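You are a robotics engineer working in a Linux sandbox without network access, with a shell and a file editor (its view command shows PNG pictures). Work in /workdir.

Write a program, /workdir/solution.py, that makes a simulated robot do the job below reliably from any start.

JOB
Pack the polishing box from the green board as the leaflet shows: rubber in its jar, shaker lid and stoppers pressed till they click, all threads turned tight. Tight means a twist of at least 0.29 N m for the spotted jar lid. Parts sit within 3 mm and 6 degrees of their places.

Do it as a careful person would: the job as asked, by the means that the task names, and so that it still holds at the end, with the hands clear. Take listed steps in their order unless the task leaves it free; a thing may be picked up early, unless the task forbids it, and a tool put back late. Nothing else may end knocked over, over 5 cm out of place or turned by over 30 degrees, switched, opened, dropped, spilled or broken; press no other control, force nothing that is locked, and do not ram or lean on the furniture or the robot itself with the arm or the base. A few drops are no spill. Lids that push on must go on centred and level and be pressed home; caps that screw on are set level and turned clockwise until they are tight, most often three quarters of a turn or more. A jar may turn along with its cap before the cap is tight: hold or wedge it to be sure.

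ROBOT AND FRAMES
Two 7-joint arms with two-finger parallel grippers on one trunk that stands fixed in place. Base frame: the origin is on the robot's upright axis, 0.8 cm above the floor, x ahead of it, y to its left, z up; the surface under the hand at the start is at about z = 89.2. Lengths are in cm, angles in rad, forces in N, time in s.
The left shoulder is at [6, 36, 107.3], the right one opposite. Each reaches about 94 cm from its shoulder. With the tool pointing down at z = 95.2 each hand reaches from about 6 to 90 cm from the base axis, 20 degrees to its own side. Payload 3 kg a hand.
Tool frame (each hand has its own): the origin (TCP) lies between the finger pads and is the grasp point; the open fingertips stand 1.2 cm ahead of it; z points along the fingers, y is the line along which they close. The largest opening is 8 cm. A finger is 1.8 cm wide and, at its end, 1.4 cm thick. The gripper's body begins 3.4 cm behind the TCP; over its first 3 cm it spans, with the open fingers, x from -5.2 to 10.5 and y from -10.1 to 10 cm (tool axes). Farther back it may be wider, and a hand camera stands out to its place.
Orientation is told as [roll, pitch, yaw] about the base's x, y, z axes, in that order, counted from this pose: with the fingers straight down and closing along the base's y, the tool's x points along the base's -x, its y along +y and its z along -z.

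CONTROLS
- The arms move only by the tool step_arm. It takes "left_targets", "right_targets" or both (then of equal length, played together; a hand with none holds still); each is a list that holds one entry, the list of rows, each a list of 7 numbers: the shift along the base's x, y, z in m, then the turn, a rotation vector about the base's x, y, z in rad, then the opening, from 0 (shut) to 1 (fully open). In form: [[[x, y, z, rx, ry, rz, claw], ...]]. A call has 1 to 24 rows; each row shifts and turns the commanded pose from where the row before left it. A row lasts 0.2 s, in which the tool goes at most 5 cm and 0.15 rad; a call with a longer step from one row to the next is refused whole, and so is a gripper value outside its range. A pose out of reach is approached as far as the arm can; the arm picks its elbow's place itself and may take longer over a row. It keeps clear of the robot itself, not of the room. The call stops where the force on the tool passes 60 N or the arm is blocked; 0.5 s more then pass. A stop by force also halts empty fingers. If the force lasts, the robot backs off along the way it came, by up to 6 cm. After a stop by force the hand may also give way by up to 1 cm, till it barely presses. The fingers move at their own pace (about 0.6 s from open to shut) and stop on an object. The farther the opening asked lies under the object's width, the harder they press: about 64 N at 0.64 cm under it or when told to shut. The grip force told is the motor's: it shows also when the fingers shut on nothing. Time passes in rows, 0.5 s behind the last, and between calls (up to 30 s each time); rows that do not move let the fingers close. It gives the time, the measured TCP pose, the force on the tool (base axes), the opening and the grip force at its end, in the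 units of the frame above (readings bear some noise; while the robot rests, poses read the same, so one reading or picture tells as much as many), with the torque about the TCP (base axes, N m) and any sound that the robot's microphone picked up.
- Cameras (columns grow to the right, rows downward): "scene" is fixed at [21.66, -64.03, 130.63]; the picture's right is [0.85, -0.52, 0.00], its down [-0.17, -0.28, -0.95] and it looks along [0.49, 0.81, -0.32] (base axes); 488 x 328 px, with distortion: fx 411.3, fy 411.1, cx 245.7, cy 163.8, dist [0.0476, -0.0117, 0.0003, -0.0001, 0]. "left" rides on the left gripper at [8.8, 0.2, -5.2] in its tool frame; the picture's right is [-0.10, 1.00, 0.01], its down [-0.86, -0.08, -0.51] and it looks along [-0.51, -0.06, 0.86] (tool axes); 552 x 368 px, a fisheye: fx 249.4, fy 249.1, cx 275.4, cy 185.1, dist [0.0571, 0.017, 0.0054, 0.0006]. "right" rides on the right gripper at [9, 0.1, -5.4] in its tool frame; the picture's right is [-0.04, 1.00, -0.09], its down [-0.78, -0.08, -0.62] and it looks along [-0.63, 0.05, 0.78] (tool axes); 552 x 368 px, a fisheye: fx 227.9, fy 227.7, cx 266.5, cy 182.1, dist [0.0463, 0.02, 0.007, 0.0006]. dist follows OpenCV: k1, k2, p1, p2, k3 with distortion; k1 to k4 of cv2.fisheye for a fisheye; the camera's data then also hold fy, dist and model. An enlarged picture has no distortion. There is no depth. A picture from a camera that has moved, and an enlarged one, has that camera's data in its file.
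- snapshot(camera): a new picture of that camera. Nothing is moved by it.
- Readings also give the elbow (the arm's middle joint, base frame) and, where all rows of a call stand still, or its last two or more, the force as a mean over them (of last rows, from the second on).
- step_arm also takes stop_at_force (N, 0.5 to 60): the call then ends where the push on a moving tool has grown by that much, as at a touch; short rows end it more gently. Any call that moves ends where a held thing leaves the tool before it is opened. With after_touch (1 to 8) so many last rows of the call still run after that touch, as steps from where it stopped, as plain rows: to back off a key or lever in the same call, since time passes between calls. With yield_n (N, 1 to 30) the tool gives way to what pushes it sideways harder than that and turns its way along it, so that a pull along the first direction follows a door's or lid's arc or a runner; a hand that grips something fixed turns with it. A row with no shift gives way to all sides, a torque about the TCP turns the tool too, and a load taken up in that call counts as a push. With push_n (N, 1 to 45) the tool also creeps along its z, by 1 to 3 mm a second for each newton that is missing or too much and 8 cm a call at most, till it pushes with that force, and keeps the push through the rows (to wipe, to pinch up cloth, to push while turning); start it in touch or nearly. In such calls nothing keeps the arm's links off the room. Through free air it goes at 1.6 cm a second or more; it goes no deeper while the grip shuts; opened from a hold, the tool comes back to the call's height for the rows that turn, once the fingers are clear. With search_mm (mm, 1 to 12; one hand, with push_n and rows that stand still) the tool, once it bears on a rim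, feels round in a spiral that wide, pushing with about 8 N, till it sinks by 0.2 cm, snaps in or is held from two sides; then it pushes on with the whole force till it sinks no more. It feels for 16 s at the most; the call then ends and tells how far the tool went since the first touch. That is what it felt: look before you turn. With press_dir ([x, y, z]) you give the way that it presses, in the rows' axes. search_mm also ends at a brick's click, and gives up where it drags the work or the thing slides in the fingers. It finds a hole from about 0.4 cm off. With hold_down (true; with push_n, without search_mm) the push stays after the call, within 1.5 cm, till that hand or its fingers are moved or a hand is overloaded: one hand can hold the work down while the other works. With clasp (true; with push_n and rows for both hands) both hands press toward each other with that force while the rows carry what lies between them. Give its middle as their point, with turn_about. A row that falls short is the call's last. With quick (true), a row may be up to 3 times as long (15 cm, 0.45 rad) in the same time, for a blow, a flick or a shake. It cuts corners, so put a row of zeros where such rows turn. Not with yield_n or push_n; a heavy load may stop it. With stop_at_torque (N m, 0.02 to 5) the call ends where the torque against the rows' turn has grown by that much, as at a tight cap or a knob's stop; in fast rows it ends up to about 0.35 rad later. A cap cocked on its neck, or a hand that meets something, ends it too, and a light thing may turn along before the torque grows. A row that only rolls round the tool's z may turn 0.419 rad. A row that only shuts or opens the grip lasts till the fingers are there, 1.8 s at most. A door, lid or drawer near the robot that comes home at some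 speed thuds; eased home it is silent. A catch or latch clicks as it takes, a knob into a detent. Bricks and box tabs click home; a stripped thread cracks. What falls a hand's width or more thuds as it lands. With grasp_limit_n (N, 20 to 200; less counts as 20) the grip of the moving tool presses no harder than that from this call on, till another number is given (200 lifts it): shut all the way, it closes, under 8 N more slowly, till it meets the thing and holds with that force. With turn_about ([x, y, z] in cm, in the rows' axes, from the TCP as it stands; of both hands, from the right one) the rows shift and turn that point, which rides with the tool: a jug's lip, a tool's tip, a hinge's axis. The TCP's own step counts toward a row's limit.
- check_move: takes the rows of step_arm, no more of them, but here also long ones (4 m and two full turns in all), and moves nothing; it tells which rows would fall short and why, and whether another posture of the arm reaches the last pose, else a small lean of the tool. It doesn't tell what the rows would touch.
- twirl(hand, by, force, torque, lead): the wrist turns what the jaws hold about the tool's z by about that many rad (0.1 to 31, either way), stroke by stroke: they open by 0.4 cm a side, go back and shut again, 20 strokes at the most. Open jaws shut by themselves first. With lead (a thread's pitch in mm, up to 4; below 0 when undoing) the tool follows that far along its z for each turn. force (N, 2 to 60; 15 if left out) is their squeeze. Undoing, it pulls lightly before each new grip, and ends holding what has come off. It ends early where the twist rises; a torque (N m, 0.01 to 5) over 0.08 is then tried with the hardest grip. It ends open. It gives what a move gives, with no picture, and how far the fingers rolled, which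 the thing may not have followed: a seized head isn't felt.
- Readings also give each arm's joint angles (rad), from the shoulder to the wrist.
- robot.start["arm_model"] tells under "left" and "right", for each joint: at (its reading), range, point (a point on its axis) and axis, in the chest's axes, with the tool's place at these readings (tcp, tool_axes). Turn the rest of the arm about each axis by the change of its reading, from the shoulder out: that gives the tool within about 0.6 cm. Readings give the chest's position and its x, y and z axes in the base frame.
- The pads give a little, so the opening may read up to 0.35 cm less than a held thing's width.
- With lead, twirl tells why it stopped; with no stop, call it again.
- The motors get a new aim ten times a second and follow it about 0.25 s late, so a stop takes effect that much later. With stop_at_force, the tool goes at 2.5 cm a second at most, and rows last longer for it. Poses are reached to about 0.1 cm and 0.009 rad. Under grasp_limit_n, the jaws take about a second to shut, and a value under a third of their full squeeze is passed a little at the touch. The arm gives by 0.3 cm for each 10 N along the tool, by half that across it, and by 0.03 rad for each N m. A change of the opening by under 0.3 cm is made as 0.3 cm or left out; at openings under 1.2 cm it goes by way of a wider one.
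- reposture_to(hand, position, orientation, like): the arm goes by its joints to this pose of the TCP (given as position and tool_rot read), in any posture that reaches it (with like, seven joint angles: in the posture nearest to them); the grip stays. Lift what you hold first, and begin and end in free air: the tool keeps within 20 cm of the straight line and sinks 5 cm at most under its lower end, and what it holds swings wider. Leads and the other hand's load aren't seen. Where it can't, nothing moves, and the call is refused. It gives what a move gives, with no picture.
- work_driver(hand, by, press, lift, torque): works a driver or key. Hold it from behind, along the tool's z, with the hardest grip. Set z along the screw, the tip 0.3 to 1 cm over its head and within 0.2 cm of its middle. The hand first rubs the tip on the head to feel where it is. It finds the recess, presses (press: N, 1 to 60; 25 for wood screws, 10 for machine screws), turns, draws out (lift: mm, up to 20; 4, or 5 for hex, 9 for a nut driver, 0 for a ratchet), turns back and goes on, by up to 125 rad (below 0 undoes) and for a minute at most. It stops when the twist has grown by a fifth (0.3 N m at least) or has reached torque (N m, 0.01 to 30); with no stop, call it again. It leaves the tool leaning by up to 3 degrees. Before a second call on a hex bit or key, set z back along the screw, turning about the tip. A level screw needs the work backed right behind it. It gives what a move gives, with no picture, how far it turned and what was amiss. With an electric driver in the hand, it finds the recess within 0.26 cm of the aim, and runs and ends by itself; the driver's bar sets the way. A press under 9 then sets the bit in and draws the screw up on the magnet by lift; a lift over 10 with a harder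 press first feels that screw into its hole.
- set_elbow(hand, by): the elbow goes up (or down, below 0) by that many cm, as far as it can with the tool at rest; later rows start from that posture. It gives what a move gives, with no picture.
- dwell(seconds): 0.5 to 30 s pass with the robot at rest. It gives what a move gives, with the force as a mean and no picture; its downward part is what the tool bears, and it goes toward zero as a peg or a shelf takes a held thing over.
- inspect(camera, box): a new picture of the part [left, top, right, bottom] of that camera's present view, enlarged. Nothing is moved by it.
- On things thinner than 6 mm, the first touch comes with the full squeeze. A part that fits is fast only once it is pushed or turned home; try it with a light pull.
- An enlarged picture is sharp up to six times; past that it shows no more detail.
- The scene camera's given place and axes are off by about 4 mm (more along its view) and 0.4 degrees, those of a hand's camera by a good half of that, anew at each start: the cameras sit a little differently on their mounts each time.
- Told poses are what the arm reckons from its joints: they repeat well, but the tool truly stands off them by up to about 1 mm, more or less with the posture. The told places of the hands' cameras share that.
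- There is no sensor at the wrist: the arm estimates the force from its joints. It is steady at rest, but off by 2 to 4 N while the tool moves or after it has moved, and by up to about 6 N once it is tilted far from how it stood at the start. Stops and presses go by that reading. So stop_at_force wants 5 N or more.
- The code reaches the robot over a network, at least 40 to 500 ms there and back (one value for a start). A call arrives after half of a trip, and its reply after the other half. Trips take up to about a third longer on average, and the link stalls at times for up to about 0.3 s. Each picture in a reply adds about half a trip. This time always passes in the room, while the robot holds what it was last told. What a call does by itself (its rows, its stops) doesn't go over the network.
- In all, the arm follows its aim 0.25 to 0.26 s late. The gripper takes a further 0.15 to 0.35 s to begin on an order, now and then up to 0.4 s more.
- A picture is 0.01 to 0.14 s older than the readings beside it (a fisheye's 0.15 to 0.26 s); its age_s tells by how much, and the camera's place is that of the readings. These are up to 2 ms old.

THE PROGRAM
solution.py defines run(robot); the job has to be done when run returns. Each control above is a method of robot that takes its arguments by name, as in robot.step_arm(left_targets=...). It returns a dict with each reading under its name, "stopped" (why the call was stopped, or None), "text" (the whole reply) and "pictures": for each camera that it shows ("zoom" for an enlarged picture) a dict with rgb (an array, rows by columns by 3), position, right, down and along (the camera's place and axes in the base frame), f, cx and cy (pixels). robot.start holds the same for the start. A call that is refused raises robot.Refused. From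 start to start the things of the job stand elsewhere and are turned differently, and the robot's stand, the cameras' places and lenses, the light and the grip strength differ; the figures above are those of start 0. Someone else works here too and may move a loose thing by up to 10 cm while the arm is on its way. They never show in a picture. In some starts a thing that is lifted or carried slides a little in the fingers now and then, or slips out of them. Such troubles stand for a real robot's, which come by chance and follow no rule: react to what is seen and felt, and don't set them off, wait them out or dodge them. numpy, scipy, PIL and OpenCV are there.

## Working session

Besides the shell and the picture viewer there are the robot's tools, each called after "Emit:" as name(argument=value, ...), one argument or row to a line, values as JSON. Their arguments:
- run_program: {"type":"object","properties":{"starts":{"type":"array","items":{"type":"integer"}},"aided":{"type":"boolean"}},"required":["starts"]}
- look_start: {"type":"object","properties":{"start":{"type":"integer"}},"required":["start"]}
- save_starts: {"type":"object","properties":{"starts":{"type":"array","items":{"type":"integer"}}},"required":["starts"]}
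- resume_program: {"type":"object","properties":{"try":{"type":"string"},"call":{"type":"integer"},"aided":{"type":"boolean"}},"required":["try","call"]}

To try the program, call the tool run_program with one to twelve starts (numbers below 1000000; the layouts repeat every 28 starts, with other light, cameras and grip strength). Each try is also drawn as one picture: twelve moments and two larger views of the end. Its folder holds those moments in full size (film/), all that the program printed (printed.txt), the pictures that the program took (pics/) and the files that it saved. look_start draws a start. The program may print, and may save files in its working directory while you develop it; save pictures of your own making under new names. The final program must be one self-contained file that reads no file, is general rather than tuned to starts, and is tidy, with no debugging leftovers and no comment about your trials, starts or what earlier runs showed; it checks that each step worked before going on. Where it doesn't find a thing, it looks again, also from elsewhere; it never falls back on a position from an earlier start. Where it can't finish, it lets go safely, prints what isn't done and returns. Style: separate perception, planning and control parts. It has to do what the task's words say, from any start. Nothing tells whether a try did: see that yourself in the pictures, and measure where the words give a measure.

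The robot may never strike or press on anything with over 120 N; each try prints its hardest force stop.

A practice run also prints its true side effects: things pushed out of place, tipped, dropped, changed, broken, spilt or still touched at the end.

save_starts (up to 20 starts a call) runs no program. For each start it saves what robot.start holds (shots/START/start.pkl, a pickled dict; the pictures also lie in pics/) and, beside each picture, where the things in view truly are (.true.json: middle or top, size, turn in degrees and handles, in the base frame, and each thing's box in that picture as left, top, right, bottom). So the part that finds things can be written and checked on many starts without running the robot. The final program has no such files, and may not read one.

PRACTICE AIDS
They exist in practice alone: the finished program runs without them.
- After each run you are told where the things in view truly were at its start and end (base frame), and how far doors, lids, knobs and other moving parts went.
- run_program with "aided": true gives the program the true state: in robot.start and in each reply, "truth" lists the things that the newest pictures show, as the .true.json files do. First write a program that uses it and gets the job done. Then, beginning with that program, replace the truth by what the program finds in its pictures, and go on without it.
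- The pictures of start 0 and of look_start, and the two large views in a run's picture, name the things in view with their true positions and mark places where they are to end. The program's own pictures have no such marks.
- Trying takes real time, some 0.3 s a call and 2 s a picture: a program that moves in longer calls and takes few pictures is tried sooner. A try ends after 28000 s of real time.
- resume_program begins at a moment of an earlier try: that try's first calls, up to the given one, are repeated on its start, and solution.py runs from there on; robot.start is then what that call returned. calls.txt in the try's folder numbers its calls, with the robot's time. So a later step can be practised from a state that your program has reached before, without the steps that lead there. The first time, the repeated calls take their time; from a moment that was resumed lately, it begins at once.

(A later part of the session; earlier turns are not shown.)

```bash
cd /workdir && cat src/74_handler.py src/76_finish.py src/78_job.py
```

```text
class Shifted(Setback):
    """The part lies otherwise than was planned for; the scene already tells how."""


class Carry:
    """Carries out one move: takes the part, brings it to its seat and lets go."""

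    def __init__(self, body, scene, move):
        self.body, self.scene, self.move, self.part = body, scene, move, move.part
        self.hand = body.choose(move.reaches[0].hand)
        self.relief = Relief(scene, self.part)
        self.held, self.searched = None, False

    def is_possible(self):
        """Whether the fingers' ways in and out are free, and the arm itself agrees that it gets to the pick and the place."""
        hand, (pick, place) = self.hand, (reach.tool for reach in self.move.reaches[:2])
        for reach in self.move.reaches[:2]:
            way = [reach.tool.shifted(height * retreat_of(reach.tool)) for height in (0.6, 1.2, 2.0, 3.0)]
            if self.relief.room(hand.model, *stack(way), reach.opening).min() < LEAST_ROOM:
                return False
        up, across, down = self.body.way(hand, pick)
        lift, over, lower = route(hand.model, self.relief, pick, place, self.laden(self.move.grasp.tool.inverse()))
        return hand.reaches(up + across, down[-2:] + lift[-1:], over, lower)

    def laden(self, held):
        return np.vstack([self.hand.cloud, held.apply(self.part.kind.shape.skin[::15])])

    def run(self):
        self.take()
        self.part.carries += 1
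        try:
            self.bring(self.move.seat, self.move.reaches[1].tool)
        except Setback:
            self.part.mishaps += (self.move.reaches[1].tool,)
            if self.holds():
                self.set_aside()
            raise

    def holds(self):
        return self.hand.opening == 0 and -0.6 < self.hand.width - self.move.grasp.width < 0.35

    def take(self):
        hand, part, reach = self.hand, self.part, self.move.reaches[0]
        planned, back = part.pose, retreat_of(reach.tool)
        height = planned.apply(part.kind.shape.skin)[:, 2].max() + 2.4 - reach.tool.p[2]
        hand.opening = widest_opening(self.relief, reach.tool, reach.opening, 2.4)
        up, across, down = self.body.way(hand, reach.tool.shifted(height * back))
        views = []
        for poses, radius in ((up + across, 12), (down, 7)):
            hand.go(poses, rest=2)
            views.append(hand.picture(planned.p, radius))
            score, pose = Finder(self.scene, part, views, True).refine(planned)
            if min(score, 1.5 * Finder(self.scene, part, views[-1:], True).match(pose)) < FAINT or not pose.is_near(planned, 1.5, np.pi):
                raise Setback(f"the {part.kind.name} is not where it was")
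        part.pose = Pose(pose.p, part.kind.shape.aligned(pose.R, planned.R))
        tool = part.pose * planned.inverse() * reach.tool
        if not part.pose.is_near(planned, 0.5, 0.15) or self.relief.room(hand.model, *stack([tool]), hand.opening)[0] < 0:
            raise Shifted(f"the {part.kind.name} has shifted")
        hand.settle(tool.shifted(height * back), 0.08)
        shift = tool.p - hand.pose.p
        if hand.feel(shift, 1.1, norm(shift)) < 0.3:
            self.held = squared(part.kind.shape, hand.pose.inverse() * part.pose, self.move.grasp)
            hand.grip(part.kind.squeeze)
        if not self.holds():
            part.mishaps += (tool,)
            self.release()
            raise Setback(f"the {part.kind.name} was missed")

    def regard(self, target, radius):
        """Measures how the part lies between the pads, in a picture that also shows the target."""
        if not self.holds():
            raise Setback(f"the {self.part.kind.name} slipped out")
        view = self.hand.picture(target, radius)
        self.held = Finder(self.scene, self.part, [view], True).in_hand(self.held)
        return view

    def haul(self, poses, stride=2.5):
        try:
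            self.hand.go(poses, stride, 2)
        finally:
            self.part.pose = self.hand.pose * self.held

    def tool_for(self, pose, like):
        """The tool pose, turned about as like is, that puts the held part at this pose."""
        return Pose(pose.p, self.part.kind.shape.aligned(pose.R, like.R @ self.held.R)) * self.held.inverse()

    def bring(self, seat, place):
        """Lifts the part, carries it over the seat, lowers it in and lets go."""
        hand, above = self.hand, (seat.depth + 0.9) * Z
        self.haul(route(hand.model, self.relief, hand.aim, place, self.laden(self.held))[0], 1.0)
        _, across, down = route(hand.model, self.relief, hand.aim, self.tool_for(seat.pose, place).shifted(above + 1.5 * Z), self.laden(self.held))
        self.haul(across + down)
        self.body.heard_click()
        for _ in range(4):
            place = self.aim(seat, above)
            if self.lower(seat, place):
                self.part.pose = Pose(seat.pose.p, place.R @ self.held.R) if seat.step is None else seat.pose
                return self.release()
            self.haul([hand.aim.shifted((place.p[2] - hand.pose.p[2] + 0.5) * Z + above)], 0.5)
        raise Setback(f"the {self.part.kind.name} did not go into its place")

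    def aim(self, seat, above):
        """Brings the part to hover over the seat, as one picture shows both; gives the tool's pose at the seat."""
        hand = self.hand
        for _ in range(4):
            view = self.regard(self.part.pose.p - 0.4 * self.part.kind.shape.height * Z, 8)
            place = self.tool_for(sighted_place(self.scene, seat, view), hand.pose)
            if not place.is_near(hand.pose, np.inf, 0.35):
                raise Setback(f"the {self.part.kind.name} has turned in the fingers")
            steady = place.shifted(above).is_near(hand.pose, 0.2, 0.04)
            hand.settle(place.shifted(above))
            self.part.pose = hand.pose * self.held
            if steady:
                break
        return place

    def lower(self, seat, place):
        """Lowers the part by feel, searching round where it catches; tells whether it came to bear at the right depth."""
        hand = self.hand
        if self.part.kind.soft and seat.step:
            stop = self.relief.finger_sinkage(*stack([place]), hand.width + 2 * GAP, 0.25)[0, 0] + 0.15
            return hand.feel((place.p[2] + np.clip(stop, 0, seat.short) - hand.pose.p[2]) * Z, 0.9) < 1
        left, slack = hand.pose.p[2] - place.p[2], min((seat.depth - seat.short) / 2, 0.6) or 0.6
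        if hand.feel(-(left + 0.8) * Z, left - seat.depth, left - seat.short, left + 0.4) < 0.15:
            return False
        for _ in range(2 if seat.depth else 0):
            caught = hand.pose.p[2]
            if caught - place.p[2] > seat.short + slack:
                self.searched = True
                hand.push(12, search_mm=3)
            if caught - hand.pose.p[2] < 0.2:
                break
        return -slack < hand.pose.p[2] - place.p[2] < seat.short + slack

    def release(self):
        hand = self.hand
        if hand.opening == 0:
            hand.open(widest_opening(self.relief, hand.pose, min(hand.width + 2 * GAP, WIDEST), 1.4))
        hand.follow([hand.aim.shifted(2 * retreat_of(hand.aim))], 0.7)
        self.body.rise(hand)

    def set_aside(self):
        """Puts the held part down wherever that can be done, or else back where it was."""
        hand = self.hand
        planner = Planner(self.scene, {hand.name: hand.model}, self.part, [Grasp(self.held.inverse(), hand.width, 0)])
        pick = self.move.reaches[0].tool
        self.bring(*planner.unloading(hand.name) or (Seat(pick * self.held, short=1.0), pick))


TIGHT, PRESS, RUN_DOWN = 0.29, 45.0, 4.9


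class Closer:
    """Presses or screws home a part that has been set on its host."""

    def __init__(self, body, scene, part):
        self.body, self.scene, self.part = body, scene, part

    def approach(self, plans, opening):
        """Hovers over the first of the plans, each a hand and its poses, that the arm can carry out."""
        for name, poses in sorted(plans, key=lambda plan: self.body.hands[plan[0]].is_parked):
            hand = self.body.choose(name)
            hand.opening = opening
            legs = self.body.way(hand, poses[0].shifted(1.6 * Z))
            if hand.reaches(*legs, poses):
                hand.go(sum(legs, []), rest=1)
                hand.settle(poses[0].shifted(1.6 * Z), 0.08)
                return hand, poses
        raise Setback(f"no hand gets at the {self.part.kind.name}")

    def press(self):
        """Presses with the shut fingers till the part has clicked."""
        hand, _ = self.approach(presses(self.scene, self.body.arms, self.part), 0.0)
        if hand.feel(-2.4 * Z, 1.1, 1.6) < 0.2:
            raise Setback(f"the {self.part.kind.name} is not on its place")
        clicked = False
        for force in (25, PRESS, PRESS, *[None] * 6):
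            if clicked or norm(hand.force) > 52:
                break
            if force:
                hand.push(force)
            else:
                hand.send([hand.aim.shifted(-0.12 * Z)] * 2)
            clicked = self.body.heard_click()
        hand.follow([hand.aim.shifted(3 * Z)], 0.7)
        if not clicked:
            raise Setback(f"the {self.part.kind.name} did not click")

    def screw(self):
        """Runs the lid down its thread, then tightens it till the twist is high enough."""
        turned = 0.0
        while turned < RUN_DOWN:
            hand, room = self.take_lid()
            while turned < RUN_DOWN and room >= 2 * STROKE:
                self.twist(hand, 2 * STROKE, 20)
                turned, room = turned + 2 * STROKE, room - 2 * STROKE
            self.leave_lid(hand)
        for wedge in (27, 29, 30, 30):
            if np.mean([self.tighten(side * wedge * self.scene.box.R[:, 0]) for side in (1, -1)]) > TIGHT:
                return
        raise Setback(f"the {self.part.kind.name} did not get tight")

    def tighten(self, wedge):
        """Turns on while this sideways force wedges the jar in its pocket; gives the twist felt."""
        hand, room = self.take_lid()
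        hand.push(PRESS)
        self.lean(hand, wedge, PRESS)
        before = hand.twist
        twists = [self.twist(hand, min(STROKE, room / 3), PRESS) for _ in range(3)]
        after = self.leave_lid(hand)
        return np.mean(twists) - (before + after) / 2

    def take_lid(self):
        """Grips the lid with all force; gives the hand and how far it can turn."""
        width = 2 * self.part.kind.shape.radius
        hand, poses = self.approach(strokes(self.scene, self.body.arms, self.part, width + 1.8), width + 1.8)
        stopped = hand.feel(poses[0].p - hand.pose.p, 1.6) > 0.3
        if not stopped:
            hand.grip(200)
        if stopped or abs(hand.width - width) > 0.4:
            hand.open(width + 1.8)
            raise Setback(f"the {self.part.kind.name} is not on its place")
        return hand, STROKE * (len(poses) - 1)

    @staticmethod
    def twist(hand, angle, force):
        """Turns clockwise while pushing down; gives the twist at the end."""
        hand.send([hand.aim.turned(turn(-share * angle * Z)) for share in (0, 0.25, 0.5, 0.75, 1)], push_n=force, press_dir=[0, 0, -1])
        return hand.twist

    @staticmethod
    def lean(hand, sideways, force):
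        """Bears on the held lid with about this sideways force while pushing down."""
        for _ in range(7):
            lacking = (sideways + hand.force) * [1, 1, 0]
            if norm(lacking) > 3:
                hand.send([hand.aim.shifted(min(0.035 * norm(lacking), 0.5) * unit(lacking))] * 2, push_n=force, press_dir=[0, 0, -1])

    def leave_lid(self, hand):
        """Eases off and lets go; gives the twist that the hand reads without a load."""
        self.lean(hand, 0 * Z, 30)
        hand.push(TOUCH)
        hand.open(hand.width + 1.8)
        idle = hand.twist
        hand.follow([hand.aim.shifted(2 * Z)], 0.7)
        return idle


class Packer:
    """Works through the leaflet, looking again and retrying after each setback."""

    def __init__(self, robot):
        self.scene = Scene()
        self.body = Body(robot, self.scene)
        self.lookout = Lookout(self.body, self.scene)
        self.done = []

    def pending(self, group):
        return [step for step in group if step not in self.done]

    def work(self):
        for group in STEPS:
            for _ in range(10 * len(group)):
                if self.pending(group):
                    self.advance(self.pending(group))
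            if self.pending(group):
                raise Setback("too many setbacks")

    def next_carry(self, pairs):
        """The best carry that brings the part of one of these pairs nearer to the place of its step."""
        for step, part in sorted(pairs, key=lambda pair: -round(pair[1].pose.axis[2])):
            seat = Seat(self.scene.box * step.place, step.depth, step.short, step)
            for move in itertools.islice(Planner(self.scene, self.body.arms, part).plan(seat), 40):
                carry = Carry(self.body, self.scene, move)
                if carry.is_possible():
                    return carry
        raise Setback(f"no way was found to fetch the {pairs[0][1].kind.name}")

    def advance(self, pending):
        """Finishes a step whose part is in its place, or else carries a part."""
        pairs = [(step, part) for step in pending for part in self.scene.parts if part.kind is step.kind and not part.packed]
        for step, part in pairs:
            if self.scene.is_seated(step, part.pose):
                return self.attempt(part, lambda: self.finish(step, part))
        carry = self.next_carry(pairs)
        self.attempt(carry.part, lambda: self.carry_out(carry))

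    def attempt(self, part, action):
        try:
            action()
        except Shifted as setback:
            print(f"Planning anew: {setback}.")
        except Setback as setback:
            print(f"Looking again: {setback}.")
            self.lookout.follow_box()
            self.lookout.locate(part)

    def carry_out(self, carry):
        carry.run()
        if carry.move.seat.step:
            if carry.searched:
                self.lookout.follow_box()
            self.lookout.confirm(carry.part, carry.move.seat.depth)
        else:
            self.lookout.locate(carry.part)

    def finish(self, step, part):
        """Closes the part if it is a lid or a stopper, and ticks off its step."""
        part.pose = self.scene.box * step.place
        if step.finish:
            getattr(Closer(self.body, self.scene, part), step.finish)()
        part.packed = True
        self.done.append(step)
        if step.finish == "screw":
            self.lookout.follow_box()

    def withdraw(self):
        for hand in self.body.hands.values():
            self.body.park(hand)


def run(robot):
    packer = Packer(robot)
    try:
        packer.lookout.survey(robot.start["pictures"])
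        packer.work()
    except Setback as setback:
        print(f"Stopped: {setback}.")
    packer.withdraw()
    left = [step.name for step in packer.pending(sum(STEPS, []))]
    print("Not done: " + ", ".join(left) if left else "The box is packed.")
```

```bash
cd /workdir && cat src/50_arm.py src/55_relief.py src/58_plan.py src/60_route.py
```

```text
# ======================================================================================
# Planning
# ======================================================================================

def tool_axes(lean, spin):
    """The tool's axes: pointing down, spun about the vertical, then leant by a rotation vector."""
    return turn(lean) @ turn(spin * Z) @ DOWN


def lean_and_spin(R):
    lean = shortest_turn(-Z, R[:, 2])
    return rotvec_of(lean), heading_of(-(lean.T @ R)[:, 0])


@dataclass
class Postures:
    """Where an arm's joints lie for a batch of tool poses, and how awkward each pose is."""
    wrist: np.ndarray
    forearm: np.ndarray
    hinge: np.ndarray
    spare: np.ndarray
    cost: np.ndarray


class ArmModel:
    """One arm, taken to keep its elbow up."""

    def __init__(self, model, chest):
        points, axes = np.array(model["point"]), np.array(model["axis"])
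        self.shoulder = chest + points[0]
        self.side = np.sign(self.shoulder[1])
        self.upper, self.fore = norm(points[3] - points[0]), norm(points[4] - points[3])
        self.crank = np.arcsin(norm(np.cross(unit(points[4] - points[3]), axes[4])))
        hand = np.array(model["tcp"]) - points[4]
        self.length, self.offset = abs(hand @ axes[6]), norm(np.cross(hand, axes[6]))
        self.bend_range = model["range"][5]
        self.roll_range = np.sort(self.side * np.array(model["range"][6]))

    def postures(self, p, R):
        """Solves the arm for tool places p (n by 3) and axes R (n by 3 by 3)."""
        z = R[:, :, 2]
        flange = p - self.length * z - self.shoulder
        hinge = level(heading_of(flange) + np.pi / 2)
        for _ in range(8):
            wrist = flange - self.offset * unit(np.cross(z, hinge))
            stretch, out = norm(wrist), level(heading_of(wrist))
            cosine = (stretch ** 2 + self.fore ** 2 - self.upper ** 2) / (2 * stretch * self.fore)
            slope = (np.arcsin(wrist[:, 2] / stretch) - np.arccos(np.clip(cosine, -1, 1)))[:, None]
            forearm = np.cos(slope - self.crank) * out + np.sin(slope - self.crank) * Z
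            normal, bent = np.cross(Z, out), np.cross(forearm, z)
            upright = np.sum(bent * normal, -1)
            hinge = unit(hinge + unit(bent * np.where(upright < -0.7 * norm(bent), -1, 1)[:, None] + 0.05 * normal))
        twist = angle_between(hinge, normal)
        bend = angle_between(forearm, z) * np.sign(np.sum(bent * hinge, -1))
        roll = np.arctan2(-np.sum(np.cross(hinge, R[:, :, 1]) * z, -1), np.sum(hinge * R[:, :, 1], -1))
        roll_left = np.ptp(self.roll_range) / 2 - abs(wrap(roll - self.roll_range.mean()))
        spare = self.upper + self.fore - stretch
        cost = (1.2 * np.exp(-np.maximum(spare, 0) / 1.2) + 2 * np.exp(-np.maximum(roll_left, 0) / 0.3)
                + 0.3 * twist ** 2 * (1 + 3 * np.exp(-(bend / 0.6) ** 2)) + 0.6 * np.exp(-2 * bend))
        fits = (spare > -0.1) & (stretch > 28) & (roll_left > 0.1) & (twist < 2.2) & (bend > self.bend_range[0] + 0.1)
        return Postures(self.shoulder + wrist, forearm, hinge, spare, np.where(fits, cost, np.inf))

    def drawn_in(self, p, R, spare):
        """The tool places, each moved toward the shoulder till so much reach is left."""
        for _ in range(3):
            postures = self.postures(p, R)
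            p = p - np.maximum(spare - postures.spare, 0)[:, None] * level(heading_of(postures.wrist - self.shoulder))
        return p

    def cloud(self, p, R):
        """Points on the underside of wrist and forearm, for each tool pose."""
        postures = self.postures(p, R)
        flange = p - self.length * R[:, :, 2]
        balls = [(flange - 3 * R[:, :, 2], 4.6), ((flange + postures.wrist) / 2, 4.8)]
        balls += [(postures.wrist - back * postures.forearm - inward * self.side * postures.hinge, radius)
                  for back, inward, radius in FOREARM]
        around = np.vstack([level(np.arange(12) * np.pi / 6), unit(level(np.arange(9) * np.pi / 4.5) - 0.8 * Z), -Z])
        return np.concatenate([centre[:, None] + radius * around for centre, radius in balls], 1)

    def attitude(self, tool):
        """The tool's lean and spin, the spin counted so that it lies within the wrist's range."""
        lean, spin = lean_and_spin(tool.R)
        middle = heading_of(tool.p - self.length * tool.axis - self.shoulder) + self.roll_range.mean()
        return lean, middle + wrap(spin - middle)

    def sweep(self, start, end):
        """Poses from start to end that turn the wrist the way that it can go."""
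        (lean0, spin0), (lean1, spin1) = self.attitude(start), self.attitude(end)
        count = max(norm(end.p - start.p) / 2.5, abs(spin1 - spin0) / 0.2, norm(lean1 - lean0) / 0.12, 1)
        return [Pose(start.p + t * (end.p - start.p), tool_axes(lean0 + t * (lean1 - lean0), spin0 + t * (spin1 - spin0)))
                for t in steps(0, 1, 1 / count)]


def stack(poses):
    return np.array([pose.p for pose in poses]), np.array([pose.R for pose in poses])



class Relief:
    """A map of the heights of all that is on the table, but for the parts left out."""

    CELL, HALF = 0.125, np.array([72.0, 44.0])
    SURVEYED, UNSEEN = 50.0, 14.0

    def __init__(self, scene, *left_out, floor=TABLE):
        self.frame = scene.board
        self.size = (2 * self.HALF / self.CELL).astype(int)
        self.heights = np.full(self.size, TABLE, np.float32)
        self.add(scene.clutter)
        self.heights = cv2.morphologyEx(self.heights, cv2.MORPH_CLOSE, np.ones((13, 13)))
        self.heights[abs(np.arange(self.size[0]) * self.CELL - self.HALF[0]) > self.SURVEYED] = self.UNSEEN
        for area in TERRACES:
            rim = (self.frame.local(scene.frame(area).apply(area.edge(0, 0.1)[0]))[:, :2] + self.HALF) / self.CELL
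            cv2.fillConvexPoly(self.heights, (rim - 0.5 * np.sign(rim - rim.mean(0)))[:, ::-1].astype(np.int32), area.height)
        for shape, pose in scene.solids(*left_out):
            self.add(pose.apply(shape.skin))
        self.heights, self.widened = self.heights.clip(floor), {}

    def cells(self, x, y):
        rows, columns = (((v + np.float32(half)) / np.float32(self.CELL)).astype(np.int32).clip(0, size - 1)
                         for v, half, size in zip((x, y), self.HALF, self.size))
        return rows * self.size[1] + columns

    def add(self, points):
        x, y, z = self.frame.local(points).T
        np.maximum.at(self.heights.reshape(-1), self.cells(x, y), z.astype(np.float32))

    def around(self, cells, margin):
        """The greatest height within the margin of each cell."""
        if margin not in self.widened:
            self.widened[margin] = cv2.dilate(self.heights, disc(margin / self.CELL)).reshape(-1)
        return self.widened[margin][cells]

    def depth(self, points, margin):
        """How far each point lies below the highest thing within the margin."""
        x, y, z = np.moveaxis(self.frame.local(points), -1, 0)
        return self.around(self.cells(x, y), margin) - z

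    def sinkage(self, p, R, cloud, *margins):
        """For each margin and pose, the depth of the cloud's deepest point."""
        axes, places = (self.frame.R.T @ R).astype(np.float32), self.frame.local(p).astype(np.float32)
        x, y, z = (axes[:, k] @ cloud.T.astype(np.float32) + places[:, k, None] for k in range(3))
        cells = self.cells(x, y)
        return np.array([(self.around(cells, margin) - z).max(1) for margin in margins])

    def finger_sinkage(self, p, R, opening, *margins):
        half = R[:, :, 1] * np.reshape(opening, (-1, 1)) / 2
        return np.maximum(*(self.sinkage(p + side * half, R, FINGER_CLOUD * [1, side, 1], *margins) for side in (-1, 1)))

    def room(self, arm, p, R, opening):
        """About how much room, up to 1 cm, the hand has at each pose; below 0 it would touch something.

        The body and the arm have to keep farther off than the fingers for the same figure.
        """
        margins = np.array([0.125, 0.25, 0.5, 1.0])
        room = np.minimum(margins[:, None], -1.5 * self.finger_sinkage(p, R, opening, *margins)).max(0)
        near = room > -1.2
        body = np.minimum(margins[:, None], -0.6 * self.sinkage(p[near], R[near], BODY_CLOUD, 0.5, 0.75, 1.0, 2.0)).max(0)
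        cloud = arm.cloud(p[near], R[near])
        links = np.max([np.minimum(0.3 * margin ** 1.7, -0.4 * self.depth(cloud, margin).max(1)) for margin in (1.0, 2.0)], 0)
        room[near] = np.min([room[near], body, links], 0)
        return room


GAP, LEAST_ROOM = 0.3, 0.12
RESTING, MISHAP, CLEARING, AWKWARD, BLOCKED = 1.0, 1.5, 2.5, 3.5, 20.0


@dataclass
class Seat:
    """Where a part is to be put down.

    It goes straight down by depth to get there, and may be let go as much as short above it.
    """
    pose: Pose
    depth: float = 0.0
    short: float = 0.0
    step: Step = None


@dataclass
class Reach:
    """A hand at a part: the tool's pose and opening, and whether loose parts are in its way."""
    hand: str
    tool: Pose
    opening: float
    hindered: bool


@dataclass
class Move:
    """One carry: a hand takes the part with this grasp and puts it in the seat.

    reaches holds its pick and its place, then those of the carry that is to follow, if any.
    """
    part: Part
    grasp: Grasp
    seat: Seat
    reaches: list
    cost: float


@dataclass
class Options:
    """One hand's reaches for each grasp (rows) and each symmetric twin of a part's pose (columns)."""
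    hand: str
    p: np.ndarray
    R: np.ndarray
    opening: np.ndarray
    cost: np.ndarray
    hindered: np.ndarray

    @property
    def usable(self):
        return self.cost.min(1) < BLOCKED

    def best(self, row):
        at = row, self.cost[row].argmin()
        return Reach(self.hand, Pose(self.p[at], self.R[at]), self.opening[at], self.hindered[at])


def retreat_of(tool):
    """The way up, per cm of height, that keeps the same distance from both pads."""
    way = Z - tool.R[2, 1] * tool.R[:, 1]
    return way / way[2]


def squared(shape, held, grasp):
    """A part's pose in the tool's frame once the closing jaws have centred and turned it."""
    planned = grasp.tool.inverse()
    axes = shape.aligned(held.R, planned.R)
    held = Pose(held.p, axes).turned(shortest_turn(axes @ planned.R[1], Y), PAD_MIDDLE * Z + (held.p[1] - planned.p[1]) * Y)
    return held.shifted((planned.p[1] - held.p[1]) * Y)


def cheapest_first(moves):
    return sorted(moves, key=lambda move: move.cost)


class Planner:
    """Works out how to carry one part through the scene as it is now."""

    def __init__(self, scene, arms, part, grasps=None):
        self.scene, self.arms, self.part, self.grasps = scene, arms, part, grasps or part.kind.grasps
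        self.relief = Relief(scene, part)
        self.cleared = Relief(scene, part, *(other for other in scene.parts if not other.packed))

    def rate(self, arm, p, R, opening, lift=0.5, gap=1.0):
        """The cost of going down to each tool pose from lift above it, and whether loose parts have to go first.

        Past BLOCKED, the cost tells how far the pose is from being possible.
        """
        low, high = arm.postures(p, R), arm.postures(p + lift * Z, R)
        strain = np.maximum(low.cost, high.cost) + 0.8 * angle_between(R[:, :, 2], -Z) ** 2
        for mishap in self.part.mishaps:
            strain += MISHAP * (norm(p - mishap.p) < 2) * (np.sum(R * mishap.R, (1, 2)) > 2.8)
        costs, doubtful = [], np.isfinite(strain)
        for relief, extra in ((self.relief, 0), (self.cleared, CLEARING)):
            room = np.where(doubtful, gap, np.where(low.spare < 0.1, low.spare - 3, -np.inf))
            for batch in np.array_split(np.flatnonzero(doubtful), doubtful.sum() // 200 + 1):
                room[batch] = np.minimum(room[batch], relief.room(arm, p[batch], R[batch], opening[batch]))
            costs.append(np.where(room > LEAST_ROOM, strain + extra + 0.2 / room.clip(LEAST_ROOM) - 0.2, BLOCKED + 1 - room))
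            doubtful &= room <= LEAST_ROOM
        return np.minimum(*costs), costs[1] < costs[0]

    def options(self, hand, seat, wanted=True):
        """The ways to hold the part in the seat with each of the wanted grasps."""
        twins = seat.pose.R @ self.part.kind.shape.symmetries
        offsets, axes = stack([grasp.tool for grasp in self.grasps])
        p, R = seat.pose.p + np.einsum("sij,gj->gsi", twins, offsets), twins @ axes[:, None]
        opening = np.outer([min(grasp.width + 2 * GAP, WIDEST) for grasp in self.grasps], np.ones(len(twins)))
        these = np.reshape(wanted, (-1, 1)) & (R[..., 2, 2] < -0.3) & (abs(R[..., 2, 1]) < 0.6)
        cost, hindered, rise = np.full(these.shape, np.inf), np.zeros_like(these), np.zeros(these.shape)
        if seat.short:
            rise[these] = (self.relief.finger_sinkage(p[these], R[these], opening[these], 0.25)[0] + 0.17).clip(0, seat.short)
            p[..., 2] += rise
        lift = np.maximum(seat.depth - rise[these], 0)[:, None] + 0.5
        cost[these], hindered[these] = self.rate(self.arms[hand], p[these], R[these], opening[these], lift)
        return Options(hand, p, R, opening, cost + rise, hindered)

    def nudge(self, picks):
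        """Adjusts the best of the picks to a cramped place: the jaws may close a little askew and off centre."""
        rows, columns = np.unravel_index(picks.cost.argsort(None)[:120], picks.cost.shape)
        widths = np.array([self.grasps[row].width for row in rows])
        limits = np.c_[np.minimum(0.17, 0.4 / widths), np.minimum(0.25, 0.7 / widths), np.minimum(2, (WIDEST - widths) / 2 - 0.15),
                       np.tile([0.07, 0.2, GAP - LEAST_ROOM], (len(rows), 1))]
        standing = isinstance(self.part.kind.shape, Lathe) and abs(self.part.pose.axis[2]) > 0.9
        axes = picks.R[rows, columns]
        middles = picks.p[rows, columns] + PAD_MIDDLE * axes[:, :, 2]
        changes, random = np.zeros(limits.shape), np.random.default_rng(0)
        for count, spread in zip(np.geomspace(120, 8, 10).astype(int), np.geomspace(0.9, 0.1, 10)):
            k = np.resize(picks.cost[rows, columns].argsort()[:count], 480)
            tried = (changes[k] + spread * random.standard_normal((480, 6)) * (random.random((480, 6)) < 0.6)).clip(-1, 1)
            roll, twist, aside, pitch, ahead, closer = (tried * limits[k]).T
            R = (Rotation.from_rotvec(twist[:, None] * Z).as_matrix() @ axes[k]
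                 @ Rotation.from_rotvec(np.c_[roll, pitch, 0 * roll]).as_matrix())
            p = middles[k] - PAD_MIDDLE * R[:, :, 2] + aside[:, None] * R[:, :, 1] + ahead[:, None] * np.cross(R[:, :, 1], Z)
            gap = GAP - abs(closer)
            opening = widths[k] + 2 * (gap + abs(aside)) + 0.6 * abs(roll) + (0 if standing else 1.5 * abs(twist))
            cost, hindered = self.rate(self.arms[picks.hand], p, R, opening, gap=gap)
            pinched = [self.relief.finger_sinkage(p, R, share * opening + (1 - share) * widths[k], 0)[0] > 0 for share in (0, 0.35, 0.7)]
            cost += np.where(cost < BLOCKED, 0.3, 0.01) * np.sum(tried[:, :5] ** 2, 1)
            cost += BLOCKED * ((opening > WIDEST) | (np.any(pinched, 0) & (cost < BLOCKED) & ~hindered))
            for i in cost.argsort():
                at = rows[k[i]], columns[k[i]]
                if cost[i] < picks.cost[at]:
                    picks.p[at], picks.R[at], picks.opening[at] = p[i], R[i], opening[i]
                    picks.cost[at], picks.hindered[at], changes[k[i]] = cost[i], hindered[i], tried[i]

    @cached_property
    def picks(self):
        picks = [self.options(hand, self.seat_at(self.part.pose)) for hand in self.arms]
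        if min(pick.cost.min() for pick in picks) > CLEARING:
            for pick in picks:
                if pick.cost.min() < BLOCKED + 6:
                    self.nudge(pick)
        return picks

    def seat_at(self, pose):
        """The seat of the part when it rests at this pose."""
        shape = self.part.kind.shape
        if isinstance(shape, Lathe) and abs(pose.axis[2]) < 0.999:
            across = unit(np.cross(Z, pose.axis))
            pose = Pose(pose.p, np.c_[np.cross(across, pose.axis), across, pose.axis])
        foot = pose.p[2] - shape.lift(pose.R) - self.scene.board.p[2]
        return Seat(pose, max([0] + [hole.rim - foot for hole in HOLES if self.scene.covers(hole, pose.p)]))

    def carries(self, picks, seat, places=None):
        """The cheapest moves from the picks to the seat, for several grasps of each hand."""
        moves = []
        for pick in picks:
            if pick.usable.any():
                place = places[pick.hand] if places else self.options(pick.hand, seat, pick.usable)
                costs = pick.cost.min(1) + place.cost.min(1) + [grasp.cost for grasp in self.grasps]
                moves += [Move(self.part, self.grasps[row], seat, [pick.best(row), place.best(row)], costs[row])
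                          for row in costs.argsort()[:12] if costs[row] < BLOCKED]
        return cheapest_first(moves)

    def resting_poses(self, reserved=np.zeros((0, 3))):
        """Poses in which the part can rest on roomy spots of the board or next to it, clear of the reserved points."""
        shape, spots, rooms = self.part.kind.shape, [], []
        for height, places in ((0, grid(steps(-25, 25, 1), steps(-9, 9, 1))), (TABLE, grid(steps(-24, 35, 1), steps(-19, 6, 1)))):
            bare = (self.relief.heights <= max(height, -0.1)).astype(np.uint8)
            rooms.append(cv2.distanceTransform(bare, cv2.DIST_L2, 5).reshape(-1)[self.relief.cells(*places.T)] * Relief.CELL)
            spots.append(self.scene.board.apply(np.c_[places, np.full(len(places), height)]))
        spots, rooms = np.vstack(spots), np.concatenate(rooms)
        stretch = np.min([norm(spots - arm.shoulder) for arm in self.arms.values()], 0)
        for rest in self.part.kind.safe_rests:
            low = reserved[reserved[:, 2] < self.scene.board.p[2] + 2 * shape.lift(rest) + 2]
            room = np.minimum(rooms, KDTree(low[:, :2]).query(spots[:, :2])[0] - 3)
            appeal = np.where(room > 2, room.clip(0, 7) - 0.5 * (stretch - 76).clip(0) - 0.04 * norm(spots - self.part.pose.p), -np.inf)
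            upright = isinstance(shape, Lathe) and abs(rest[2, 2]) > 0.99
            for _ in range(5):
                spot = spots[appeal.argmax()]
                for heading in [0] if upright else np.arange(12 if isinstance(shape, Lathe) else 6) * np.pi / 6:
                    pose = Pose(spot + shape.lift(rest) * Z, turn(heading * Z) @ rest)
                    skin = pose.apply(shape.skin[::7])
                    if appeal.max() > -5 and self.relief.depth(skin, 1.0).max() < 0.05 and np.ptp(self.scene.ground(skin)) < 0.05:
                        yield pose
                appeal[norm(spots - spot) < 11] = -np.inf

    def tipped(self, pose):
        """The seat from which a stopper, let go with its cork still raised, falls into this lying pose."""
        axes = turn(0.39 * np.cross(Z, pose.axis)) @ pose.R
        shape = self.part.kind.shape
        return self.seat_at(Pose(pose.p + (shape.lift(axes) - shape.lift(pose.R)) * Z, axes))

    def moves(self, seat):
        """Moves to the seat or, where that is awkward, to a resting place on the way; best first."""
        places = {hand: self.options(hand, seat) for hand in self.arms}
        moves = self.carries(self.picks, seat, places)
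        if moves and moves[0].cost < AWKWARD + seat.short:
            return moves
        detour = RESTING * (1 + 1.5 * self.part.carries)
        for pose in self.resting_poses():
            stop = self.seat_at(pose)
            upturned = self.part.kind is STOPPER and self.part.pose.axis[2] < -0.5 and abs(pose.axis[2]) < 0.1
            firsts = self.carries(self.picks, self.tipped(pose) if upturned else stop)[:3]
            if firsts and firsts[0].cost < min([move.cost for move in moves], default=np.inf):
                picks = [self.options(hand, stop, places[hand].usable) for hand in self.arms]
                for second in self.carries(picks, seat, places)[:1]:
                    moves += [replace(first, reaches=first.reaches + second.reaches, cost=first.cost + second.cost + detour)
                              for first in firsts]
        return cheapest_first(moves)

    def removals(self, reserved):
        """Moves that set the part down clear of the reserved points, best first."""
        moves = (move for pose in self.resting_poses(reserved) for move in self.carries(self.picks, self.seat_at(pose))[:4])
        return cheapest_first(move for move in moves if not any(reach.hindered for reach in move.reaches))

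    def unloading(self, hand):
        """The best seat, and the tool's pose there, to put the part down with the only grasp; or None."""
        places = [(self.options(hand, self.seat_at(pose)), self.seat_at(pose)) for pose in self.resting_poses()]
        for place, seat in sorted(places, key=lambda pair: pair[0].cost.min()):
            if place.usable[0] and not place.best(0).hindered:
                return seat, place.best(0).tool
        return None

    def space(self, reaches):
        """Points of hand and arm at these reaches."""
        return np.vstack([np.vstack([reach.tool.apply(cloud_of(HAND_BOXES + finger_boxes(reach.opening), 0.8)),
                                     self.arms[reach.hand].cloud(*stack([reach.tool]))[0]]) for reach in reaches])

    def blockers(self, reaches):
        """The loose parts that come near the hand or arm at these reaches, the worst first."""
        space, overlaps = self.space(reaches), {}
        for other in self.scene.others(self.part):
            skin = other.pose.apply(other.kind.shape.skin[::10])
            gaps = KDTree(space[space[:, 2] < skin[:, 2].max() + 0.4, :2]).query(skin[:, :2])[0]
            if not other.packed and gaps.min() < 1.4:
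                overlaps[other] = np.exp(-2 * gaps).mean()
        return sorted(overlaps, key=overlaps.get, reverse=True)

    def plan(self, seat):
        """Moves that bring the part nearer to its seat, best first; where loose parts hinder one, moves of those."""
        tried = []
        for move in self.moves(seat):
            hindered = [reach for reach in move.reaches if reach.hindered]
            if not hindered:
                yield move
            elif len(tried) < 6:
                for blocker in self.blockers(hindered):
                    tried.append(blocker)
                    yield from Planner(self.scene, self.arms, blocker).removals(self.space(move.reaches))[:8]


def route(arm, relief, start, end, cloud):
    """Tool poses that lead from start up, then over everything in the way, then down to end."""
    straight, R = stack(arm.sweep(start, end))
    spare = min(1.0, *arm.postures(straight, R).spare[[0, -1]].clip(0))
    p = arm.drawn_in(straight, R, spare)
    for spread in (3, 1, 1):
        depth = np.maximum(relief.sinkage(p, R, cloud, 2.0)[0], relief.depth(arm.cloud(p, R), 2.0).max(1))
        heights = ndimage.maximum_filter1d(p[:, 2] + np.maximum(depth + 1.3, 0), spread)
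        heights = np.minimum(np.maximum.accumulate(heights), np.maximum.accumulate(heights[::-1])[::-1])
        p = arm.drawn_in(np.c_[straight[:, :2], heights], R, spare)
    return (climb(arm, start, p[0, 2] - start.p[2]), [Pose(*pair) for pair in zip(p, R)][1:],
            climb(arm, end, p[-1, 2] - end.p[2])[-2::-1] + [end])


def climb(arm, start, rise):
    """Tool poses that lead straight up, but for giving way to the arm's reach."""
    p = start.p + steps(0, rise, 2.0)[1:, None] * Z
    spare = arm.postures(*stack([start])).spare.clip(0, 0.5)
    return [Pose(place, start.R) for place in arm.drawn_in(p, np.tile(start.R, (len(p), 1, 1)), spare)]


def widest_opening(relief, tool, least, more):
    """The opening, up to more above the least, that leaves the most room on both sides of the fingers."""
    openings = steps(least, min(least + more, WIDEST), 0.1)
    margins = np.array([0.125, 0.25, 0.5, 1.0])
    free = relief.finger_sinkage(*stack([tool] * len(openings)), openings, *margins) < -0.05
    return openings[np.minimum((free * margins[:, None]).max(0) * 1.5, (openings - least) / 2 + LEAST_ROOM).argmax()]


GAZE = unit([-0.38, 0, 0.92])
ATTITUDES = np.array([tool_axes(lean * level(heading), spin)
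                      for lean, heading in [(0, 0.0), *grid((0.25, 0.5, 0.75), np.arange(12) * np.pi / 6)]
                      for spin in np.arange(18) * np.pi / 9])


def viewpoints(arm, mount, relief, target, distance, sight, like, insist):
    """Tool poses from which the hand's camera looks at the target about along sight, best first.

    insist tells how much it counts that the tool's axes stay like the given ones.
    """
    p = target - ATTITUDES @ (distance * GAZE + mount.p)
    postures = arm.postures(p, ATTITUDES)
    cost = postures.cost + 5 * angle_between(ATTITUDES @ GAZE, sight) + insist * angle_between(ATTITUDES[:, :, 0], like[:, 0])
    best = np.array([i for i in cost.argsort() if np.isfinite(cost[i]) and postures.spare[i] > 1][:120], int)
    return [Pose(p[i], ATTITUDES[i]) for i in best[relief.room(arm, p[best], ATTITUDES[best], 0.0) > 0.9]]


STROKE = 0.25


def presses(scene, arms, part):
    """Hands, each with a tool pose at which its shut fingertips bear on the middle of the part's top; best first."""
    top, grasps = part.kind.shape.height / 2 * Z, []
    for pitch in np.radians(np.arange(-30, 31, 10)):
        axes = turn(pitch * Y) @ DOWN
        grasps.append(Grasp(Pose(top - axes @ [-0.7 * np.sign(axes[2, 0]), 0, TIP], axes), 0.0, 4 * abs(pitch)))
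    planner = Planner(scene, arms, part, grasps)
    plans = [(options.cost[row].min() + grasp.cost, options.hand, [options.best(row).tool])
             for options in (planner.options(hand, Seat(part.pose, 2.0)) for hand in arms) for row, grasp in enumerate(grasps)]
    return [plan[1:] for plan in sorted(plans, key=lambda plan: plan[0]) if plan[0] < BLOCKED]


def strokes(scene, arms, part, opening):
    """Hands, each with the tool poses of the longest clockwise turn that it can give the lid; best first."""
    relief, place, plans = Relief(scene, part), part.pose.p + 0.95 * Z, []
    for hand, arm in arms.items():
        spins = heading_of(place - arm.shoulder) + arm.roll_range.mean() + steps(2.5, -2.5, STROKE)
        poses = [Pose(place, tool_axes(0 * Z, spin)) for spin in spins]
        postures = arm.postures(*stack([pose.shifted(2 * Z) for pose in poses]))
        runs, count = ndimage.label(np.isfinite(postures.cost) & (relief.room(arm, *stack(poses), opening) > LEAST_ROOM))
        for run in range(1, count + 1):
            plans.append((postures.cost.min() - 0.1 * np.sum(runs == run), hand, list(itertools.compress(poses, runs == run))))
    return [plan[1:] for plan in sorted(plans, key=lambda plan: plan[0]) if len(plan[2]) > 2]
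```

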